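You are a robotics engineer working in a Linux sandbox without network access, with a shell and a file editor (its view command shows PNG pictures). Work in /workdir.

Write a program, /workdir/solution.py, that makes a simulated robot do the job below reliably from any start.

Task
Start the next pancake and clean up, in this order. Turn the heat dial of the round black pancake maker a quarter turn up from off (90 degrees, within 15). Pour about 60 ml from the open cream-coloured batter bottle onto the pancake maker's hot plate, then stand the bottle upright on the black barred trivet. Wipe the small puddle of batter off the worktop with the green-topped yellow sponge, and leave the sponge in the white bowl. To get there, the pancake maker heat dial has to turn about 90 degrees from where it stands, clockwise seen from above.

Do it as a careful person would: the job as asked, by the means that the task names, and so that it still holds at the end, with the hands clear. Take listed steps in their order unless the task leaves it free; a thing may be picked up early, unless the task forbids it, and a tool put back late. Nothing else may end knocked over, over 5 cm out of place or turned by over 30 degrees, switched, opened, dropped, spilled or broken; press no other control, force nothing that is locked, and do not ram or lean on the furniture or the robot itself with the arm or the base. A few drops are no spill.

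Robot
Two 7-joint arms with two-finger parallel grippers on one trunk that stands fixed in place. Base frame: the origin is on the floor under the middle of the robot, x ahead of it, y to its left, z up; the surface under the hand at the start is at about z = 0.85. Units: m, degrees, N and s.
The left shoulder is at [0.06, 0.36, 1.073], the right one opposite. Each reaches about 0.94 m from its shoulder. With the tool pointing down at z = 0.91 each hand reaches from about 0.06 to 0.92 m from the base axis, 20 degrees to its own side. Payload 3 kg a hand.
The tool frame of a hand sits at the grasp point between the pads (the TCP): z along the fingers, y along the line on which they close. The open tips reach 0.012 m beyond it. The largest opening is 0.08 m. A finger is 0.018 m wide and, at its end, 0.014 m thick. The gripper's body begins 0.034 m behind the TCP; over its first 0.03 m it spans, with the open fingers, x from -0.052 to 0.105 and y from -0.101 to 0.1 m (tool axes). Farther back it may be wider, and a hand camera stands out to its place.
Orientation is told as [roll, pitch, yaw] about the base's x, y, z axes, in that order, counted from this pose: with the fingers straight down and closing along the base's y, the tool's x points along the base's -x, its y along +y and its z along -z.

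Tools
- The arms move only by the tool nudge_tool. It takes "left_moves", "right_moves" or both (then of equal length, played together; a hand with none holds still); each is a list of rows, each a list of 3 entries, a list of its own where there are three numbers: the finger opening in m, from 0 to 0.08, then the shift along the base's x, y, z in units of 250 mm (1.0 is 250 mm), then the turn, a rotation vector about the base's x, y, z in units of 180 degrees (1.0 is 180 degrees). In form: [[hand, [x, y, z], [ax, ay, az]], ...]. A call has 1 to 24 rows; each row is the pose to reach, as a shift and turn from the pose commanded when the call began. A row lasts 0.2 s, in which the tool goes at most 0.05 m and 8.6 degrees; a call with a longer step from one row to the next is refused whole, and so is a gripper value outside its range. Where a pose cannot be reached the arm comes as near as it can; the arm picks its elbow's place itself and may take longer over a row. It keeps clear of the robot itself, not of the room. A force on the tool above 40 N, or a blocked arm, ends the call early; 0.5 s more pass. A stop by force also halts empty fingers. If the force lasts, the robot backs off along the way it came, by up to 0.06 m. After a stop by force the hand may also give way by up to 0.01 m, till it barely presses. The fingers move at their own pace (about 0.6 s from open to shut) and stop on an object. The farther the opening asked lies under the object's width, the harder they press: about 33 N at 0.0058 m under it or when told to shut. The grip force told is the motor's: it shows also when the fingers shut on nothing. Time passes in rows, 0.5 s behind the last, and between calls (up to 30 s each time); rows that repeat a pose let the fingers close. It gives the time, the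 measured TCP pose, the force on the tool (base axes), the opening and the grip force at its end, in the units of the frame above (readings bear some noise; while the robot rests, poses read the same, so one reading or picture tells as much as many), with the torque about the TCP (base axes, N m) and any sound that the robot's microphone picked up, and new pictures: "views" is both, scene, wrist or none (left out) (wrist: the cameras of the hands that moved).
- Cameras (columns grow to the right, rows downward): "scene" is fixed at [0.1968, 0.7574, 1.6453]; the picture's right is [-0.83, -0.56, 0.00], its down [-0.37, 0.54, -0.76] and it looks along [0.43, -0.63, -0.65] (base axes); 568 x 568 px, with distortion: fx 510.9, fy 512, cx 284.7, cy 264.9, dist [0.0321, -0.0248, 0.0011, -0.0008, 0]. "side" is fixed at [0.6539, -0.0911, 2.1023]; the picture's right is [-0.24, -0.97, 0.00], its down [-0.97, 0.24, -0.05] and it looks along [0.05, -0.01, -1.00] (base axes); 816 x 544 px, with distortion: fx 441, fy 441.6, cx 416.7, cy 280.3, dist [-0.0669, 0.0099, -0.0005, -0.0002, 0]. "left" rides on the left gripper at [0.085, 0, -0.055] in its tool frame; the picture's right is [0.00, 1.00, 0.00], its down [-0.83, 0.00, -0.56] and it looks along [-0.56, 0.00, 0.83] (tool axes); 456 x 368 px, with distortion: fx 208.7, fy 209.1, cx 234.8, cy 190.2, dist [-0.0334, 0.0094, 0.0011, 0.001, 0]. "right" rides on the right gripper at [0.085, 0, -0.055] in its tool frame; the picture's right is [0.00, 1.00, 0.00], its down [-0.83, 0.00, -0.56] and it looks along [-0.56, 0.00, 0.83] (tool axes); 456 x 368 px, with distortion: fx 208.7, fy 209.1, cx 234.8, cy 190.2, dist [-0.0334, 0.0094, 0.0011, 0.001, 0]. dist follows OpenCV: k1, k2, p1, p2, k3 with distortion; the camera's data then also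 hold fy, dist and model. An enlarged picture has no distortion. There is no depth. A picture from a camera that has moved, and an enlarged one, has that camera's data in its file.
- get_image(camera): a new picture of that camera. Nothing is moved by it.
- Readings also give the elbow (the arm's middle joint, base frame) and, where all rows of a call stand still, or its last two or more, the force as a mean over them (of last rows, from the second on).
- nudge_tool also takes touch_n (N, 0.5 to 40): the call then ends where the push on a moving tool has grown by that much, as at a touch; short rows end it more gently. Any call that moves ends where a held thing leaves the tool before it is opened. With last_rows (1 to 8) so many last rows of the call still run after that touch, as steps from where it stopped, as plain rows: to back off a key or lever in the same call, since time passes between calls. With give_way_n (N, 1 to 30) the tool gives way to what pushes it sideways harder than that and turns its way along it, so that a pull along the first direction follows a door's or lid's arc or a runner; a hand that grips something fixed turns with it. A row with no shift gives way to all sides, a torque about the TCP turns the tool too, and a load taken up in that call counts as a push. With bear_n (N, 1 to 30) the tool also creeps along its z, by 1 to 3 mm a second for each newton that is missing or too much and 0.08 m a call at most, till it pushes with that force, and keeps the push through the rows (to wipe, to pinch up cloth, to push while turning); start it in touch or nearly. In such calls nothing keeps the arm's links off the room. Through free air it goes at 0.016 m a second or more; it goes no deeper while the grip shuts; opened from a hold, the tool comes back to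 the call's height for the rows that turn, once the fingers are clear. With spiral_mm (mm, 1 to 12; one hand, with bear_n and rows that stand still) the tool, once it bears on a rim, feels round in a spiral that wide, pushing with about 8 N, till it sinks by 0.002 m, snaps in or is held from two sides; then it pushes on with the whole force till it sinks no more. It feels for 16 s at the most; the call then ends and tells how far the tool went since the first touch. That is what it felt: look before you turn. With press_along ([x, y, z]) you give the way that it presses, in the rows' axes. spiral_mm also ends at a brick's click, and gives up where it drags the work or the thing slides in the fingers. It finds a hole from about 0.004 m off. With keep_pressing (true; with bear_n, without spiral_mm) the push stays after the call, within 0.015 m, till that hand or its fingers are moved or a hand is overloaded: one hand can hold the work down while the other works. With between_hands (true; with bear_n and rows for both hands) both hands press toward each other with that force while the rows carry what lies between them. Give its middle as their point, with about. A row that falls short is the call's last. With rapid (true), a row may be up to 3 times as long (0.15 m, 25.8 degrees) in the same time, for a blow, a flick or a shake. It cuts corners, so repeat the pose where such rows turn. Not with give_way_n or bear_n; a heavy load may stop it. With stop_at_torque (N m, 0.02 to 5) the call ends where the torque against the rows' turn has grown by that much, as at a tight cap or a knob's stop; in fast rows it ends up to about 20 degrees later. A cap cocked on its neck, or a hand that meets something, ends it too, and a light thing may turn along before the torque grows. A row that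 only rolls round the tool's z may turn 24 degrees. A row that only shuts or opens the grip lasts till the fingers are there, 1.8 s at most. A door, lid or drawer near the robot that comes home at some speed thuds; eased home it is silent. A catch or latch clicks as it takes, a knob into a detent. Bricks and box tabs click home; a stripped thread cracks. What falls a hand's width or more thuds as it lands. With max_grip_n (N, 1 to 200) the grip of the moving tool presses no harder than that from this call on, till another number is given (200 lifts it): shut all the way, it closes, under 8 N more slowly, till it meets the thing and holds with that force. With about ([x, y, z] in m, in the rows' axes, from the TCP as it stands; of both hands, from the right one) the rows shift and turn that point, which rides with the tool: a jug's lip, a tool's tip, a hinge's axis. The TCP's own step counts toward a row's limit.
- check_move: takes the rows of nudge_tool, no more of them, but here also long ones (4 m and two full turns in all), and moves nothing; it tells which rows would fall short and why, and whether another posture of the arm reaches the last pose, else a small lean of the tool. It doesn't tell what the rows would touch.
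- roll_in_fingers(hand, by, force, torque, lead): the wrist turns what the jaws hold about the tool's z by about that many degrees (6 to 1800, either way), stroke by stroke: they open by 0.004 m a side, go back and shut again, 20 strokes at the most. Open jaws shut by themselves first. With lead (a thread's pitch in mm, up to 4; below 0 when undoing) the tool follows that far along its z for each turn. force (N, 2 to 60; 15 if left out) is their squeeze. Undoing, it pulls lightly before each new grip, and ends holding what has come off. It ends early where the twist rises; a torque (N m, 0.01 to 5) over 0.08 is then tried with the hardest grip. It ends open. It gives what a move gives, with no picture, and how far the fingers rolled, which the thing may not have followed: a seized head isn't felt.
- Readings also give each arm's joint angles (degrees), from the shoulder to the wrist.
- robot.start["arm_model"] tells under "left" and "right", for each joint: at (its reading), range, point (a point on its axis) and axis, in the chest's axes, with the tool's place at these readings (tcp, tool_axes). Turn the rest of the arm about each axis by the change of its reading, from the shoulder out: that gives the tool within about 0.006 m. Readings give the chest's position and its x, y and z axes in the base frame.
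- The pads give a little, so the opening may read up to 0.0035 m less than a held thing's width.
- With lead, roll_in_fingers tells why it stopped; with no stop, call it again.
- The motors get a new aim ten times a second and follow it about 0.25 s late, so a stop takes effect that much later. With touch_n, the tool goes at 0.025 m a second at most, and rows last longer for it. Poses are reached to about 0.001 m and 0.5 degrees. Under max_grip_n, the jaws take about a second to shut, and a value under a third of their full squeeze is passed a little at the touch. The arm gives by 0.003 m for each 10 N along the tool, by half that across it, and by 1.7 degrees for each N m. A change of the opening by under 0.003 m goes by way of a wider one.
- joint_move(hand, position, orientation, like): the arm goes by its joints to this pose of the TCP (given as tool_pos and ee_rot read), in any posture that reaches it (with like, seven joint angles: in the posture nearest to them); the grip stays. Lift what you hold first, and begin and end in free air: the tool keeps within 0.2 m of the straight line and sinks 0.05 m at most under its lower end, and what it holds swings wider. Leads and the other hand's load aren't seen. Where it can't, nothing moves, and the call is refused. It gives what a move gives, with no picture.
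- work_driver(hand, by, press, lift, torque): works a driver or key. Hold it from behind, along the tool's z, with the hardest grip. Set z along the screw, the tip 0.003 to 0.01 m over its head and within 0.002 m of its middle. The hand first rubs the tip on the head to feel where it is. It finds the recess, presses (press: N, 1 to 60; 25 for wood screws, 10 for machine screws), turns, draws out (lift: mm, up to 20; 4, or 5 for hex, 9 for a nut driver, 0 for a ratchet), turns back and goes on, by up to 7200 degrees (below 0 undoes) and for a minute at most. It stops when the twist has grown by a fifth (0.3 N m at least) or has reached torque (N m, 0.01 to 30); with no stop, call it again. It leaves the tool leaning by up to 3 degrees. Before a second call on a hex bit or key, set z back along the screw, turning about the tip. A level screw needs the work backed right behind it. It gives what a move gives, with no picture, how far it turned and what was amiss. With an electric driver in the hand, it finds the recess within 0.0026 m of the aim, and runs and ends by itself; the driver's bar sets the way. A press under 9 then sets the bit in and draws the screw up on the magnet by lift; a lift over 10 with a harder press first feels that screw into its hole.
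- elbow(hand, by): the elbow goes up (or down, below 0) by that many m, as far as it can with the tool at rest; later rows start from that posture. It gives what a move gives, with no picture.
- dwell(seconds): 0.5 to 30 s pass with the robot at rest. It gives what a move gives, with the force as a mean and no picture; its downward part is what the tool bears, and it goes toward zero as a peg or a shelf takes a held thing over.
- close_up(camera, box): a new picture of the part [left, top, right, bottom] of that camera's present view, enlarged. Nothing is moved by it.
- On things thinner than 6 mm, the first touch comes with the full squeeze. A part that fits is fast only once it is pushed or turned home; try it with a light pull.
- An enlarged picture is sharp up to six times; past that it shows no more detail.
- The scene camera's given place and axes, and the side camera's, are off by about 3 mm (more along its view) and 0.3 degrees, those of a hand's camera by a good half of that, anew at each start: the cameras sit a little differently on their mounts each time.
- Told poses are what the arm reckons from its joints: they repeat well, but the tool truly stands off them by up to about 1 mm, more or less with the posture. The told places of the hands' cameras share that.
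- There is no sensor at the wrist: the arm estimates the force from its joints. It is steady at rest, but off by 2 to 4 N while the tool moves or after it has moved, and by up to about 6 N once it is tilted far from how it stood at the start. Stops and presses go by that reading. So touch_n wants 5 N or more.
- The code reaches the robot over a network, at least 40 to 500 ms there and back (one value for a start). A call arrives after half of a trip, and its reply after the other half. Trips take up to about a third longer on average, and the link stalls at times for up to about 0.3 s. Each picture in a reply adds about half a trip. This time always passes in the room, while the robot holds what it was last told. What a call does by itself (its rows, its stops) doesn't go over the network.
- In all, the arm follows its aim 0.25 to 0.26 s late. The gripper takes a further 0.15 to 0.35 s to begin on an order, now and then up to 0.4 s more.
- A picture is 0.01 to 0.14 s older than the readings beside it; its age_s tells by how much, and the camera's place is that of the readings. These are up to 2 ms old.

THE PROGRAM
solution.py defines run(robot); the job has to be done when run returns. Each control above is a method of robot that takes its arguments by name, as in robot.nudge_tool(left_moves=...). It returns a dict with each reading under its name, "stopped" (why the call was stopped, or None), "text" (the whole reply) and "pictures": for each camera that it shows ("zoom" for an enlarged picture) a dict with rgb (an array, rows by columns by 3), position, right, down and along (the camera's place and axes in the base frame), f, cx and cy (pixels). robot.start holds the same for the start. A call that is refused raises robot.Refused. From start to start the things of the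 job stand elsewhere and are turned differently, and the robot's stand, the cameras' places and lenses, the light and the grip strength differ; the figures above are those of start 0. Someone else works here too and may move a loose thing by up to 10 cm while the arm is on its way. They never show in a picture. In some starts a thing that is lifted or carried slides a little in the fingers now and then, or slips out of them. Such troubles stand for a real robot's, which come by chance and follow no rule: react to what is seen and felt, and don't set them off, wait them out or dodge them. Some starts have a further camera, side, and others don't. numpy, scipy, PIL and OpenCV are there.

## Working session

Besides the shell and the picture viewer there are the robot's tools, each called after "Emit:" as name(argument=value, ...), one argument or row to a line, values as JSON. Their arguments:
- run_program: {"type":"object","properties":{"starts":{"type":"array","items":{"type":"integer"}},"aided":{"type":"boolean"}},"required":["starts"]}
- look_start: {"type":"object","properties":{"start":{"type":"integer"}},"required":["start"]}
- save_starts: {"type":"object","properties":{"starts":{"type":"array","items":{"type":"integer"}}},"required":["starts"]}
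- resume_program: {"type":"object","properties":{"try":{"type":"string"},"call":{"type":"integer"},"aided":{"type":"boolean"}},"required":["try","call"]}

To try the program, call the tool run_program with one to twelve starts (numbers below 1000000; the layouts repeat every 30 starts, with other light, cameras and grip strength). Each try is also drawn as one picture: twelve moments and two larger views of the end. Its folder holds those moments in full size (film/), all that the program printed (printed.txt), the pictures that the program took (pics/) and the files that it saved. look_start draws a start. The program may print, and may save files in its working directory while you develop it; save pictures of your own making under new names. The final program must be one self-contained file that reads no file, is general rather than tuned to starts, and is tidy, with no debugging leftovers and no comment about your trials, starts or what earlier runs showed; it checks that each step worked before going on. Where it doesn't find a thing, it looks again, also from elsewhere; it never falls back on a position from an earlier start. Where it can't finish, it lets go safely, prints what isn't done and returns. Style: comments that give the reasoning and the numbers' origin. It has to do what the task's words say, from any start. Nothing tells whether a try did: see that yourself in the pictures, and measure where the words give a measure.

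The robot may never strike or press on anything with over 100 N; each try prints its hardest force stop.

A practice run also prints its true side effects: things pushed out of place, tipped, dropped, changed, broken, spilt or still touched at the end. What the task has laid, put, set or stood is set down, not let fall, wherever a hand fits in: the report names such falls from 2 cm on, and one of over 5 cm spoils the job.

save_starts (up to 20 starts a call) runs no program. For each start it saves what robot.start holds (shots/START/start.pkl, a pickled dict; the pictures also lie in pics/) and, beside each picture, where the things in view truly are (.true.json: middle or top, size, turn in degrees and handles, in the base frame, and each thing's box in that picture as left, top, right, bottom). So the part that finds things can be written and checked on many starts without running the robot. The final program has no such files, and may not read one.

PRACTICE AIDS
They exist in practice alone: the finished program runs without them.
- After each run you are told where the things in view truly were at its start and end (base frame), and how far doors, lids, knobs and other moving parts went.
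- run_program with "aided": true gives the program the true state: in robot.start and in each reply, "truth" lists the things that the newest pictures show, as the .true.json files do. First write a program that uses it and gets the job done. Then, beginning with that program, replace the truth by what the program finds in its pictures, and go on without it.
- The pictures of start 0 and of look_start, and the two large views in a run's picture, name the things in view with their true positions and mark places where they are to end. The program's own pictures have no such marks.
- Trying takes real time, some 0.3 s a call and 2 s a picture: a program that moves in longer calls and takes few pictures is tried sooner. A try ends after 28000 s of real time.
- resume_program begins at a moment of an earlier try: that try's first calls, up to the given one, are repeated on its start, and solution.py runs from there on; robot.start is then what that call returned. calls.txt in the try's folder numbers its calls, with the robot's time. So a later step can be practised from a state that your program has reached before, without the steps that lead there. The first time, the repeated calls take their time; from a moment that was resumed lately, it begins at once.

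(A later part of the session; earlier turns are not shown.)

View /workdir/view/a.png

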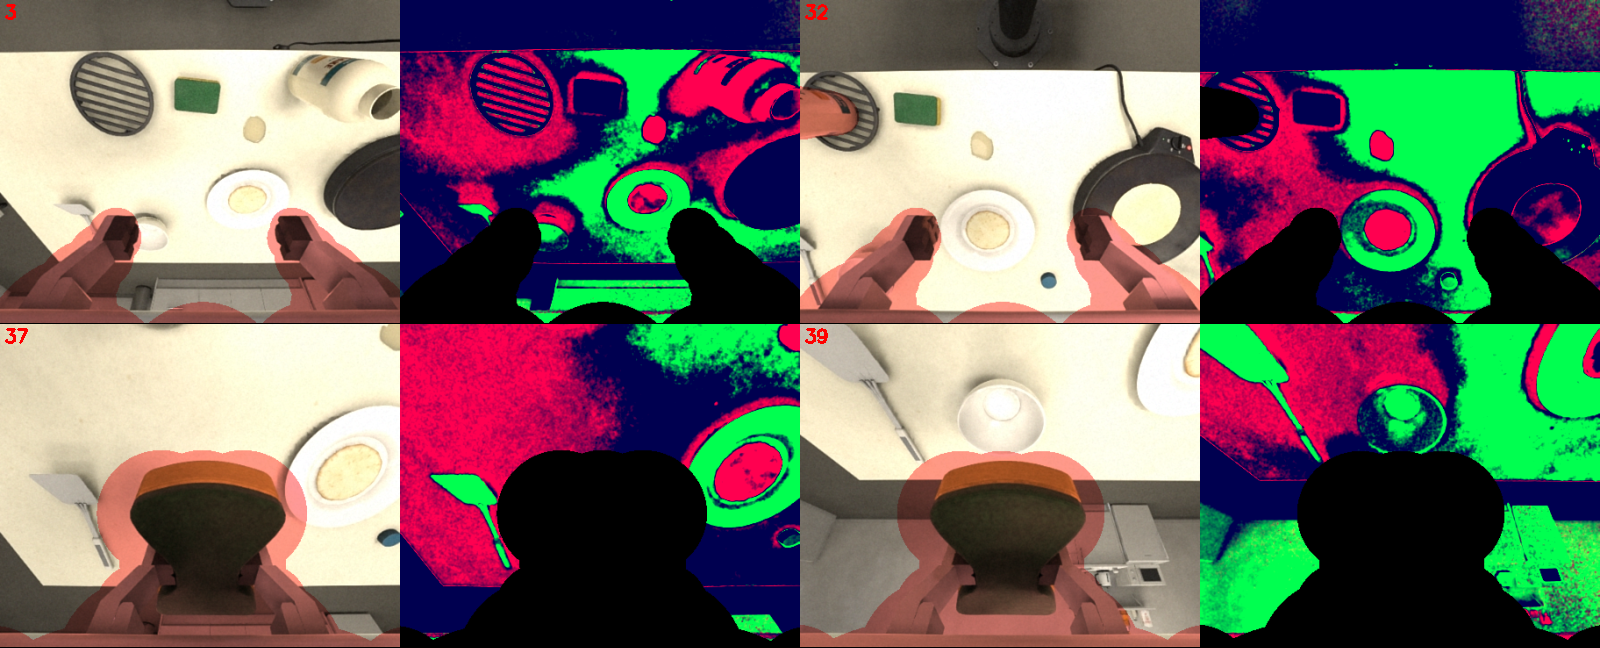

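```bash
cd /workdir && wc -l src/*.py && cat build.sh && tail -n 30 /tmp/mock_jit.txt && cat src/p0_head.py src/p1_arm.py
```

```text
  118 src/p0_head.py
  166 src/p1_arm.py
  223 src/p2_see.py
  623 src/p3_job.py
 1130 total
#!/bin/sh
cd /workdir
{ cat src/p0_head.py src/p1_arm.py; echo; echo; cat src/p2_see.py; echo; cat src/p3_job.py; [ -n "$1" ] && cat "$1"; } > solution.py
python3 -c "import ast;ast.parse(open('/workdir/solution.py').read())"
160 sim 184s cpu 10s moved bowl [-0.06 -0.06] to [ 0.77 -0.4 ]
161 sim 181s cpu 24s moved sponge [0.01 0.09] to [ 0.61 -0.17] | leave_sponge/r (None, 0.93, 22, (0.003), 8, 35) 11s
162 sim 180s cpu 20s moved bowl [-0.04 -0.05] to [ 0.85 -0.47]
163 sim 181s cpu 15s moved trivet [0.06 0.04] to [ 0.48 -0.3 ]
164 sim 178s cpu 14s moved bowl [-0.05  0.06] to [ 0.8  -0.33]
165 sim 180s cpu 12s moved bowl [ 0.01 -0.08] to [ 0.8  -0.48]
166 sim 180s cpu 15s moved sponge [-0.02 -0.06] to [ 0.63 -0.34]
167 sim 175s cpu 13s moved bottle [ 0.02 -0.06] to [ 0.42 -0.11]
168 sim 181s cpu 13s moved trivet [ 0.03 -0.06] to [ 0.53 -0.46]
169 sim 181s cpu 19s moved bottle [0.07 0.05] to [ 0.51 -0.08] | stroke_over/r (None, 0.93, 6, (0.007), 1, 12) 4s
170 sim 185s cpu 11s moved sponge [0.04 0.09] to [ 0.56 -0.17]
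171 sim 180s cpu 18s moved sponge [-0.09 -0.02] to [ 0.5  -0.22]
172 sim 185s cpu 19s moved bottle [-0.07  0.01] to [0.46 0.03] | leave_sponge/r (None, 0.93, 15, (0.006), 22, 35) 5s
173 sim 184s cpu 15s moved bottle [-0.04  0.07] to [0.6  0.08]
174 sim 184s cpu 18s moved trivet [ 0.08 -0.04] to [ 0.57 -0.48] | leave_sponge/r (None, 0.93, 22, (0.003), 10, 35) 7s
175 sim 182s cpu 23s moved bowl [0.07 0.04] to [ 0.93 -0.42] | leave_sponge/r (None, 0.93, 24, (0.003), 8, 35) 8s
176 sim 179s cpu 15s moved bottle [ 0.06 -0.03] to [ 0.52 -0.1 ]
177 sim 181s cpu 13s moved bowl [-0.06 -0.04] to [ 0.77 -0.41]
178 sim 181s cpu 13s moved bowl [0.06 0.  ] to [ 0.79 -0.48]
179 sim 178s cpu 16s moved sponge [-0.01 -0.06] to [ 0.53 -0.16]
180 sim 181s cpu 19s moved bottle [-0.08 -0.03] to [ 0.46 -0.01] | leave_sponge/r (None, 0.93, 17, (0.006), 14, 35) 6s
181 sim 182s cpu 12s moved bowl [-0.08  0.03] to [ 0.69 -0.41]
182 sim 179s cpu 12s moved sponge [-0.07  0.01] to [ 0.62 -0.24]
183 sim 179s cpu 21s moved sponge [ 0.01 -0.06] to [ 0.65 -0.21]
184 sim 180s cpu 19s moved trivet [ 0.06 -0.06] to [ 0.56 -0.42] | leave_sponge/r (None, 0.93, 10, (0.007), 24, 35) 6s
185 sim 180s cpu 25s moved bottle [-0.03  0.07] to [0.44 0.06] | leave_sponge/r (None, 0.93, 15, (0.006), 18, 35) 7s
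186 sim 180s cpu 18s moved sponge [ 0.06 -0.05] to [ 0.63 -0.35] | take_sponge/r (None, 0.93, 2, (0.008), 5, 10) 5s
187 sim 178s cpu 15s moved bowl [-0.07 -0.  ] to [ 0.82 -0.34]
188 sim 183s cpu 11s moved trivet [ 0.05 -0.08] to [ 0.61 -0.43]
189 sim 180s cpu 15s moved sponge [0.06 0.02] to [ 0.57 -0.21] | leave_sponge/r (None, 0.93, 17, (0.006), 16, 35) 5s
"""Start the next pancake and clean up.

The left hand turns the heat dial and serves as a movable eye. The right hand
pours, stands the bottle on the trivet, wipes the puddle up and leaves the
sponge in the bowl. Things are found by their known shape and colour, looked
for again just before they are touched, and every step is checked by sight or
by feel. Units are metres, degrees, newtons and millilitres, in the base frame.
"""
from collections import namedtuple
from contextlib import suppress
from itertools import product

import cv2
import numpy as np
from scipy import ndimage
from scipy.spatial.transform import Rotation

# Sizes of the things themselves; tops are heights above the floor.
WORKTOP, HOT_PLATE_TOP, TRIVET_TOP, BOWL_TOP = 0.85, 0.916, 0.868, 0.918
DIAL_FROM_MIDDLE, DIAL_HEIGHT, DIAL_LEAN, KNOB_HEIGHT = 0.181, 0.888, 23.4, 0.014
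SPONGE_LENGTH, SPONGE_WIDTH, SPONGE_THICKNESS = 0.09, 0.06, 0.032
BOTTLE_RADIUS, BOTTLE_HEIGHT, LABEL_TOP = 0.042, 0.212, 0.143
# Points on the bottle's body, shoulder and neck: radius, height over the foot, change of radius with height.
BOTTLE_PROFILE = np.array([(BOTTLE_RADIUS, h, 0) for h in np.linspace(0.02, 0.148, 9)]
                          + [(0.0413, 0.157, -0.11), (0.039, 0.168, -0.37), (0.0365, 0.175, -0.37),
                             (0.033, 0.1812, -0.89), (0.029, 0.1857, -0.89)]
                          + [(0.02, h, 0) for h in (0.197, 0.203, 0.209)])

OPEN, SHUT, ROW_TIME = 0.08, 0.0, 0.2
UP = np.array([0.0, 0.0, 1.0])
# The hand camera's place in the tool frame, and the angle of its view to the fingers.
CAMERA_PLACE, CAMERA_SLANT = np.array([0.085, 0.0, -0.055]), 34.0


class Setback(Exception):
    """A step did not go as it should; the message says what was seen or felt."""


# ---------------------------------------------------------------- geometry

Pose = namedtuple("Pose", "place axes")  # the columns of axes are the tool's x, y and z


def unit(v):
    return v / np.linalg.norm(v, axis=-1, keepdims=True)


def heading(degrees):
    """Level unit vector(s) at that angle from the base's x."""
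    a = np.radians(degrees)
    return np.stack([np.cos(a), np.sin(a), np.zeros_like(a)], axis=-1)


def bearing(v):
    return np.degrees(np.arctan2(v[1], v[0]))


def turn(axis, degrees):
    return Rotation.from_rotvec(np.radians(degrees) * np.asarray(axis, float)).as_matrix()


def at_height(point, z):
    return np.array([point[0], point[1], z])


def apart(a, b):
    """Distance of two points as seen from above."""
    return float(np.hypot(a[0] - b[0], a[1] - b[1]))


def tool_axes(roll, pitch, yaw):
    """Tool axes for an orientation as the robot tells it."""
    return Rotation.from_euler("xyz", [roll, pitch, yaw], degrees=True).as_matrix() @ np.diag([-1.0, 1.0, -1.0])


def pointing(fingers, camera_side):
    """Tool axes from two unit vectors at right angles: along the fingers and toward the camera."""
    return np.column_stack([camera_side, np.cross(fingers, camera_side), fingers])


def shifted(pose, by):
    return Pose(pose.place + by, pose.axes)


def backed(pose, distance):
    return shifted(pose, -distance * pose.axes[:, 2])


def between(a, b, share):
    spin = Rotation.from_matrix(b.axes @ np.swapaxes(a.axes, -1, -2)).as_rotvec()
    return Pose(a.place + share * (b.place - a.place), Rotation.from_rotvec(share * spin).as_matrix() @ a.axes)


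def steps_needed(a, b, metres, degrees):
    angle = np.degrees(Rotation.from_matrix(b.axes @ np.swapaxes(a.axes, -1, -2)).magnitude())
    length = np.linalg.norm(b.place - a.place, axis=-1)
    return max(1, int(np.ceil(max(np.max(length) / metres, np.max(angle) / degrees))))


def raised(pose, z):
    return Pose(at_height(pose.place, max(z, pose.place[2])), pose.axes)


def turned(pose, point, axis, degrees):
    spin = turn(axis, degrees)
    return Pose(point + spin @ (pose.place - point), spin @ pose.axes)


def viewpoint(target, distance, slant, yaw, high=0.0):
    """Pose from which the hand camera sees the target so many degrees high in its picture.

    The line of sight slants from straight down toward yaw.
    """
    axes = tool_axes(0, CAMERA_SLANT - slant - high, yaw)
    sight = np.sin(np.radians(slant)) * heading(yaw) - np.cos(np.radians(slant)) * UP
    return Pose(target - distance * sight - axes @ CAMERA_PLACE, axes)


# ---------------------------------------------------------------- the arms

# Balls that cover the right arm, fitted to its outline in the fixed cameras; the left is its mirror image.
# Shoulder and elbow: offset along the joint's axis, radius. Upper arm: share of the way to joint 3, radius.
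SHOULDER_BALLS = np.array([(-0.07, 0.062), (0.07, 0.062)])
UPPER_ARM_BALLS = np.array([(0.0, 0.075), (0.35, 0.065), (0.7, 0.06)])
ELBOW_BALLS = np.array([(-0.06, 0.055), (0.0, 0.06), (0.06, 0.055)])
# Forearm: offsets from the wrist along the axes of joints 5 and 6, radius.
FOREARM_BALLS = np.array([(-0.29, 0, 0.058), (-0.22, 0, 0.055), (-0.18, 0.05, 0.045), (-0.12, 0.08, 0.035),
                          (-0.06, 0.09, 0.04), (0, 0.08, 0.052), (0, 0.025, 0.053), (0, -0.03, 0.052)])
# Hand: place in the tool frame, radius.
HAND_BALLS = np.array([(0, 0, -0.25, 0.047), (0, 0, -0.195, 0.047), (0, 0, -0.14, 0.046), (0, -0.068, -0.125, 0.027),
                       (0.085, 0, -0.06, 0.026), (0.05, 0, -0.085, 0.018), (-0.037, 0, -0.06, 0.022)]
                      + [(0, y, z, 0.027) for y in np.linspace(-0.078, 0.078, 5) for z in (-0.058, -0.085)])
# Finger: place in the tool frame with y counted from the pad's face, radius.
FINGER_BALLS = np.array([(x, y, z, r) for x in (-0.004, 0.004) for y, z, r in
                         [(0.007, 0.005, 0.008), (0.009, -0.006, 0.009), (0.013, -0.017, 0.01), (0.014, -0.03, 0.014)]])
# Obstacles are upright cylinders (x, y, radius, top). These two are always there: worktop and mast.
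FIXTURES = [(0.0, 0.0, 9.0, WORKTOP), (-0.15, 0.0, 0.04, 3.0)]
NOTHING = np.zeros((0, 4))
ELBOW_STRETCHED = 27.0  # the reading of joint 4 at which the wrist is farthest from the shoulder


class Arm:
    """One arm: moves it, and rehearses routes on its joint model."""

    def __init__(self, robot, side):
        self.robot, self.side = robot, side
        self.mirror = 1 if side == "right" else -1
        model = robot.start["arm_model"][side]
        chest, origin = np.array(robot.start["chest axes"]), np.array(robot.start["chest position"])
        self.rest, self.limits = np.radians(model["at"]), np.radians(model["range"])
        self.pivots, self.spindles = np.array(model["point"]) @ chest + origin, unit(np.array(model["axis"]) @ chest)
        self.rest_pose = Pose(np.array(model["tcp"]) @ chest + origin, (np.array(model["tool_axes"]) @ chest).T)
        self.read(robot.start)
        self.aim = self.pose  # rows count from the commanded pose, not from the measured one
        self.grip = min(self.opening, OPEN)
        self.hindrance = None
        self.load = NOTHING  # balls in the tool frame that cover what the hand holds

    def read(self, reply):
        self.pose = Pose(np.array(reply[self.side + "_tool_pos"]), tool_axes(*reply[self.side + "_ee_rot"]))
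        self.time, self.opening = reply["t"], reply[self.side + "_opening"]
        self.force = np.array(reply[self.side + "_contact_force"])
        self.joints = np.radians(reply[self.side + "_joint angles"])

    def rows(self, poses):
        rows, last = [], np.zeros(3)
        for pose in poses:
            spin = Rotation.from_matrix(pose.axes @ self.aim.axes.T).as_rotvec() / np.pi
            last = spin - 2 * unit(spin) if np.linalg.norm(spin - last) > 1 else spin  # go on past a half turn
            rows.append([float(self.grip), ((pose.place - self.aim.place) / 0.25).tolist(), last.tolist()])
        return {self.side + "_moves": rows}

    def steps(self, route, pace, swing):
        """Poses that lead straight from one of the route to the next, at most pace metres and swing degrees apart."""
        poses, last = [], self.aim
        for pose in route:
            n = steps_needed(last, pose, pace, swing)
            poses += [between(last, pose, (i + 1) / n) for i in range(n)]
            last = pose
        return poses

    def reaches(self, route):
        """The robot's own verdict on a route; 24 such steps stay within the 4 m and two turns that it checks."""
        return "fall short" not in self.robot.check_move(**self.rows(self.steps(route, 0.16, 29)[:24]))["text"]

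    def play(self, poses, grip=None, **options):
        """Run one row for each pose. False if the arm was stopped or fell short."""
        self.grip = self.grip if grip is None else grip
        for first in range(0, len(poses), 24):
            batch = poses[first:first + 24]
            reply = self.robot.nudge_tool(**self.rows(batch), **options)
            self.read(reply)
            if reply["stopped"] or "out of reach" in reply["text"]:
                self.aim, self.hindrance = self.pose, reply["stopped"] or "out of reach"
                return False
            self.aim = batch[-1]
        return True

    def go(self, *route, grip=None, pace=0.04, swing=7.0, **options):
        return self.play(self.steps(route, pace, swing), grip, **options)

    def move(self, *route, **options):
        """Like go, for a route on which nothing should be in the way."""
        if not self.go(*route, **options):
            raise Setback(f"the {self.side} arm did not get through: {self.hindrance}")

    def set_grip(self, opening, **options):
        self.play([self.aim] * 2, opening, **options)

    def chain(self, joints):
        """Tool pose, joint places and joint axes for each row of joint angles."""
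        spin, shift = np.tile(np.eye(3), (len(joints), 1, 1)), np.zeros((len(joints), 3))
        pivots, spindles = [], []
        for pivot, spindle, angle in zip(self.pivots, self.spindles, (joints - self.rest).T):
            pivots.append(spin @ pivot + shift)
            spindles.append(spin @ spindle)
            spin = spin @ Rotation.from_rotvec(np.outer(angle, spindle)).as_matrix()
            shift = pivots[-1] - spin @ pivot
        tool = Pose(spin @ self.rest_pose.place + shift, spin @ self.rest_pose.axes)
        return tool, np.stack(pivots, 1), np.stack(spindles, 1)

    def balls(self, joints):
        """For each row of joint angles, the balls (x, y, z, radius) that cover arm, hand, fingers and load."""
        tool, at, axis = self.chain(joints)
        finger = FINGER_BALLS + [0, self.opening / 2, 0, 0]
        hand = np.vstack([HAND_BALLS * [1, self.mirror, 1, 1], finger, finger * [1, -1, 1, 1], self.load])
        centres = np.hstack([at[:, [1]] + SHOULDER_BALLS[:, :1] * axis[:, [1]],
                             at[:, [1]] + UPPER_ARM_BALLS[:, :1] * (at[:, [2]] - at[:, [1]]),
                             at[:, [3]] + ELBOW_BALLS[:, :1] * axis[:, [3]],
                             at[:, [5]] + self.mirror * FOREARM_BALLS[:, :2] @ axis[:, 4:6],
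                             tool.place[:, None] + hand[:, :3] @ np.swapaxes(tool.axes, 1, 2)])
        radii = np.hstack([part[:, -1] for part in (SHOULDER_BALLS, UPPER_ARM_BALLS, ELBOW_BALLS, FOREARM_BALLS, hand)])
        return np.dstack([centres, np.tile(radii, (len(joints), 1))])

    def body(self):
        return self.balls(self.joints[None])[0]

    def follow(self, joints, goal):
        """Joint angles for nearby goals, and what is left of the error. Like the arm, it moves its joints least."""
        for _ in range(3):
            tool, at, axis = self.chain(joints)
            twist = Rotation.from_matrix(goal.axes @ np.swapaxes(tool.axes, 1, 2)).as_rotvec()
            error = np.hstack([goal.place - tool.place, 0.3 * twist])
            rates = np.concatenate([np.cross(axis, tool.place[:, None] - at), 0.3 * axis], 2)
            change = rates @ np.linalg.solve(np.swapaxes(rates, 1, 2) @ rates + 1e-4 * np.eye(6), error[..., None])
            joints = np.clip(joints + np.clip(change[..., 0], -0.4, 0.4), *self.limits.T)
        return joints, np.linalg.norm(error, axis=1)

    def margins(self, joints, cylinders, neighbour):
        """For each row of joint angles, the metres left to each obstacle, to the other arm and to the joints' ends."""
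        balls = self.balls(joints)[:, :, None]
        x, y, radius, top = np.array(FIXTURES + cylinders).T
        beside = np.hypot(balls[..., 0] - x, balls[..., 1] - y) - radius
        gaps = np.hypot(np.maximum(beside, 0), np.maximum(balls[..., 2] - top, 0)) - balls[..., 3]
        gaps[:, -2 * len(FINGER_BALLS) - len(self.load):, 0] = np.inf  # fingers and load may near the worktop
        to_other = np.linalg.norm(balls[..., :3] - neighbour[:, :3], axis=-1) - balls[..., 3] - neighbour[:, 3]
        slack = np.degrees(np.hstack([joints - self.limits[:, 0], self.limits[:, 1] - joints]))
        # The robot keeps its arms some 3 cm apart. A degree left to a joint's end counts as 2 mm, and one left
        # to the stretched elbow as 0.5 mm: near that posture the arm no longer follows its model.
        return np.hstack([gaps.min(1), to_other.min(1) - 0.03, 0.002 * slack,
                          0.0005 * (np.degrees(joints[:, [3]]) - ELBOW_STRETCHED)])

    def rehearse(self, routes, obstacles, other):
        """The least room, in metres, that each route leaves; below zero it cannot be driven.

        Routes are equally long lists of poses, and obstacles has a list of cylinders for each of their legs.
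        """
        joints = np.tile(self.joints, (len(routes), 1))
        last, room = self.chain(joints)[0], np.full(len(routes), np.inf)
        neighbour = other.body()
        for goals, cylinders in zip(zip(*routes), obstacles):
            goal = Pose(np.array([p.place for p in goals]), np.array([p.axes for p in goals]))
            present = self.margins(self.joints[None], cylinders, neighbour)
            n = steps_needed(last, goal, 0.025, 6)
            for i in range(n):
                before = joints
                joints, error = self.follow(joints, between(last, goal, (i + 1) / n))
                margins = self.margins(joints, cylinders, neighbour)
                margins[margins > present - 0.003] = np.inf  # a tight place may always be left
                whirl = np.degrees(np.abs(joints - before).max(1))  # over 24 degrees a step at a singular posture
                room = np.minimum.reduce([room, margins.min(1), 0.002 * (24 - whirl),
                                          np.where(error > 0.002, -error, np.inf)])
            last = goal
        return room
```

```bash
cd /workdir && sed -n 1,420p src/p2_see.py
```

```text
# ---------------------------------------------------------------- seeing

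# A tone is the logarithm of red, green and blue over the worktop's, which cancels exposure and colour cast.
# These weights turn a tone into how much lighter, yellower or greener than the worktop it is.
LIGHT, YELLOW, GREEN = np.array([1, 1, 1]) / 3, np.array([0.5, 0.5, -1]), np.array([-1, 1, 0])
# Middle and half sides of the part of the worktop that the arms can reach.
WORK_AREA = (np.array([0.67, -0.03]), np.array([0.42, 0.7]))
NEARBY = 0.03  # two sightings of a thing that has not been moved agree within this


class View:
    """A picture, less what the given balls hide, that tells the tone at points of the room."""

    def __init__(self, picture, balls, cast=None):
        self.eye = np.array(picture["position"])
        self.axes = np.array([picture["right"], picture["down"], picture["along"]])
        self.focal = np.array([picture["f"], picture.get("fy", picture["f"])])
        self.middle, self.lens = np.array([picture["cx"], picture["cy"]]), np.array(picture.get("dist", np.zeros(5)))
        colours = np.log(cv2.GaussianBlur(picture["rgb"].astype(np.float32), (0, 0), 0.7) + 5)

        flat = (np.dstack(np.indices(colours.shape[:2])[::-1]) - self.middle) / self.focal
        flat = cv2.undistortPoints(flat.reshape(-1, 1, 2), np.eye(3), self.lens).reshape(flat.shape)
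        self.field = np.max(np.sum(flat ** 2, -1))
        rays = unit(flat @ self.axes[:2] + self.axes[2])
        for offset, radius in zip(balls[:, :3] - self.eye, balls[:, 3] + 0.004):  # 4 mm for the camera's error
            if offset @ offset > max(radius, 0.05) ** 2:  # nearer balls are the camera's own housing
                colours[rays @ offset > np.sqrt(offset @ offset - radius ** 2)] = np.nan

        # The worktop is the commonest bright colour. A close view may show little of it, so its cast can be given.
        self.tones = colours
        seen = self.tone(grid(WORK_AREA, 0.01, WORKTOP))
        seen = seen[np.isfinite(seen[..., 0])]
        worktop = np.median(seen[seen[:, 1] > np.percentile(seen[:, 1], 90) - 0.3], 0) if len(seen) else np.zeros(3)
        self.cast = worktop - worktop.mean() if cast is None else cast
        self.tones -= worktop.mean() + self.cast

    def pixels(self, points):
        local = (points - self.eye) @ self.axes.T
        x, y = np.moveaxis(local[..., :2] / np.maximum(local[..., 2:], 1e-3), -1, 0)
        k1, k2, p1, p2, k3 = self.lens
        r2 = x * x + y * y
        radial = 1 + r2 * (k1 + r2 * (k2 + r2 * k3)) + 2 * (p1 * y + p2 * x)
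        pixels = np.stack([x * radial + p2 * r2, y * radial + p1 * r2], -1) * self.focal + self.middle
        return np.where((r2 <= self.field)[..., None], pixels, -9).astype(np.float32)

    def tone(self, points):
        """Tones for a table of points; not a number where a point is hidden or outside the picture."""
        return cv2.remap(self.tones, self.pixels(points), None, cv2.INTER_LINEAR, borderValue=[np.nan] * 3)


def grid(area, step, z):
    """A level table of points over an area, which is given by its middle and half sides."""
    middle, half = area[0], np.round(np.broadcast_to(area[1], 2) / step)
    x, y = np.mgrid[-half[0]:half[0] + 1, -half[1]:half[1] + 1] * step
    return np.dstack([x + middle[0], y + middle[1], np.full_like(x, z)])


def peak(points, scores):
    """The middle of the best-scoring patch, and its score."""
    patches, _ = ndimage.label(scores >= scores.max() - 0.02)
    return points[patches == patches.flat[scores.argmax()]].mean(0), scores.max()


def largest_patch(mask):
    patches, count = ndimage.label(mask)
    return patches == 1 + np.argmax(np.bincount(patches.ravel())[1:]) if count else mask


def ramp(value, none, full):
    return np.clip((value - none) / (full - none), 0, 1)


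# Each colour's limits lie between the thing's own tone and that of the worktop, shaded or not.
def black(tone):
    return ramp(tone @ LIGHT, -0.35, -0.65) * ramp(tone @ GREEN, 0.2, 0.1)


def white(tone):
    shade = np.maximum(-tone @ LIGHT, 0)  # shade yellows both china and worktop
    return ramp(tone @ YELLOW - 0.08 * shade, -0.018, -0.045) * ramp(shade, 0.9, 0.7)


def cream(tone):
    return ramp(tone @ (YELLOW - GREEN), 0.02, 0.05) * ramp(tone @ LIGHT, -0.9, -0.7)


def dim_cream(tone):
    return ramp(tone @ LIGHT, -0.35, -0.55) * ramp(tone @ YELLOW, 0.03, 0.07) * ramp(tone @ GREEN, 0.05, 0.0)


def batter(tone):
    return ramp(tone @ (YELLOW - GREEN), 0.05, 0.11) * ramp(tone @ YELLOW, 0.45, 0.35) * ramp(tone @ LIGHT, -0.9, -0.7)


def sponge_green(tone):
    return (tone @ GREEN > 0.2) & (tone @ YELLOW > -0.15)


def sponge_green_or_yellow(tone):
    return sponge_green(tone) | (tone @ YELLOW > 0.4) & (tone @ GREEN > -0.25)


# Round things are known by their colour in a band within the rim, and by its lack in a band without.
Disc = namedtuple("Disc", "radius height band colour")
DISCS = {"pancake maker": Disc(0.158, 0.912, 0.03, black), "trivet": Disc(0.09, TRIVET_TOP, 0.01, black),
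         "bowl": Disc(0.075, BOWL_TOP, 0.012, white), "dinner plate": Disc(0.128, 0.872, 0.02, white)}


def find_disc(view, area, disc, share):
    """The likeliest middle of a round thing within the area, and its score. That share of its rim should show."""
    step = 0.002
    n = int((disc.radius + disc.band) / step)
    points = grid((area[0], area[1] + n * step), step, disc.height)
    colour = disc.colour(view.tone(points))
    from_rim = step * np.hypot(*np.mgrid[-n:n + 1, -n:n + 1]) - disc.radius
    score, trust = 0, 1
    for side in (-1, 1):
        band = np.abs(side * from_rim - disc.band / 2) < disc.band / 2
        total, seen = (cv2.filter2D(a, -1, band / band.sum()) for a in (np.nan_to_num(colour), 1.0 * (colour >= 0)))
        score = score - side * total / np.maximum(seen, 0.01)
        trust = np.minimum(trust, ramp(seen, share / 3, share))
    return peak(points[n:-n, n:-n], (score * trust)[n:-n, n:-n])


def outline_clarity(view, feet, width):
    """How clear an edge runs along both sides of an upright bottle, for each place of its foot."""
    radius, height, slope = np.tile(BOTTLE_PROFILE, (2, 1)).T
    to_eye = view.eye - feet.reshape(-1, 1, 3)
    # The outline is where the line of sight grazes the wall.
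    cosine = (radius + slope * (to_eye[..., 2] - height)) / np.hypot(to_eye[..., 0], to_eye[..., 1] + 1e-9)
    aside = np.arccos(np.clip(cosine, -1, 1)) * np.repeat([1, -1], len(BOTTLE_PROFILE))
    outward = heading(np.degrees(np.arctan2(to_eye[..., 1], to_eye[..., 0]) + aside))
    wall = view.eye - to_eye + radius[:, None] * outward + height[:, None] * UP
    across = unit(outward - slope[:, None] * UP) * width
    deep, inner, outer = (view.tone(wall + k * across) for k in (-2, -1, 1))
    # An edge stands out from the shading within, and above its label the bottle is cream.
    edge = np.linalg.norm(outer - inner, axis=-1) - np.linalg.norm(inner - deep, axis=-1)
    clarity = np.tanh(np.maximum(edge, 0) / 0.15) * np.where(height > LABEL_TOP, cream(deep), 1)
    clarity = np.where(np.abs(cosine) < 1, clarity, np.nan).reshape(*feet.shape[:-1], 2, -1)
    sides = np.nansum(clarity, -1) / np.maximum(np.isfinite(clarity).sum(-1), 0.6 * len(BOTTLE_PROFILE))
    return np.sqrt(sides.prod(-1))


def fit_bottle(view, foot, reach):
    """The likeliest foot of the upright bottle within reach of the given place, and how clearly it shows."""
    pixel = np.linalg.norm(view.eye - foot - BOTTLE_HEIGHT / 2 * UP) / view.focal[0]
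    feet = grid((foot, reach), 0.001, foot[2])
    return peak(feet, outline_clarity(view, feet, max(0.0015, 2 * pixel)))


def find_bottle(view, area, floor):
    """The foot of the upright bottle, found by the dim inside of its mouth and proved by its outline; or None."""
    mouth, score = find_disc(view, area, Disc(0.018, floor + BOTTLE_HEIGHT, 0.016, dim_cream), 0.6)
    foot = at_height(mouth, floor)
    return foot if (score + fit_bottle(view, foot, 0.006)[1]) / 2 > 0.62 else None


def bottle_sag(view, foot):
    """How far the bottle in the hand hangs below the place where its foot should be."""
    sags = np.arange(-0.01, 0.08, 0.002)
    feet = grid((foot, 0.008), 0.002, foot[2]).reshape(-1, 3) - sags[:, None, None] * UP
    return sags[outline_clarity(view, feet, 0.0015).max(1).argmax()]


def find_sponge(view, area):
    """The sponge as (x, y, bearing of its length), or None. It may lie on any of its long faces."""
    points = grid((area[0], area[1] + SPONGE_LENGTH), 0.0015, WORKTOP + SPONGE_THICKNESS)
    tone = view.tone(points)
    for mask in (sponge_green(tone), ndimage.binary_closing(sponge_green_or_yellow(tone), iterations=3)):
        face = points[largest_patch(mask)][:, :2]
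        if len(face) > 500:
            # The sides of a rectangle are the square root of 12 times its points' spread.
            spread, directions = np.linalg.eigh(np.cov(face.T))
            width, length = np.sqrt(12 * spread)
            LOG.append((width, length))
            if abs(length - SPONGE_LENGTH) < 0.013 and SPONGE_THICKNESS - 0.005 < width < SPONGE_WIDTH + 0.013:
                return np.array([*face.mean(0), bearing(directions[:, 1])])
    return None


def find_batter(view, area, z, besides=()):
    """Points 2 mm apart that cover the largest patch of batter on a level surface, outside the given circles."""
    points = grid(area, 0.002, z)
    mask = batter(view.tone(points)) > 0.5
    for middle, radius in besides:
        mask &= np.linalg.norm(points[..., :2] - middle[:2], axis=-1) > radius
    return points[ndimage.binary_fill_holes(largest_patch(ndimage.binary_opening(mask, iterations=2)))]


def find_panel(view, maker):
    """Bearing of the control panel, which stands out of the pancake maker's round outline, or None."""
    bearings = np.arange(360.0)
    ring = at_height(maker, DIAL_HEIGHT) + np.linspace(0.188, 0.198, 5)[:, None, None] * heading(bearings)
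    dark = black(view.tone(ring)).mean(0)
    inside, around = (ndimage.uniform_filter1d(np.nan_to_num(dark, nan=0.5), width, mode="wrap") for width in (27, 55))
    score = 2 * (inside - around)
    LOG.append(score.max())
    return bearing(heading(bearings[score > score.max() - 0.05]).sum(0)) if score.max() > 0.4 else None


def panel_axes(facing):
    """Toward the dial's off mark, up the panel and into it, for a panel that faces that way."""
    into = -np.sin(np.radians(DIAL_LEAN)) * heading(facing) - np.cos(np.radians(DIAL_LEAN)) * UP
    return pointing(into, heading(facing - 90)).T


def read_dial(view, pivot, facing):
    """The dial's middle, found by the four white figures round it, and its turn from off; or None."""
    axes = panel_axes(facing)
    points = pivot + grid(((0, 0), 0.04), 0.0005, 0) @ axes
    light = np.nan_to_num(view.tone(points) @ LIGHT)
    paint = ndimage.gaussian_filter(ramp(ndimage.white_tophat(light, 7), 0.2, 0.6), 4)
    figures = np.round(0.021 * heading(np.arange(0.0, 181.0, 60.0))[:, :2] / 0.0005)
    marks = np.prod([ndimage.shift(paint, -offset, order=0) for offset in figures], 0) ** 0.25
    pivot, score = peak(points, marks)
    # The pointer is a white line on the outer part of the knob's bar.
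    turns = np.arange(-90.0, 270.0)
    pointer = pivot + (np.linspace(0.007, 0.014, 8)[:, None, None] * heading(turns) - [0, 0, KNOB_HEIGHT]) @ axes
    shine = np.nan_to_num(view.tone(pointer) @ LIGHT).mean(0)
    shine -= np.median(shine)
    LOG.append((score, shine.max()))
    return (pivot, turns[shine > 0.7 * shine.max()].mean()) if score > 0.08 and shine.max() > 0.3 else None
LOG=[]
```

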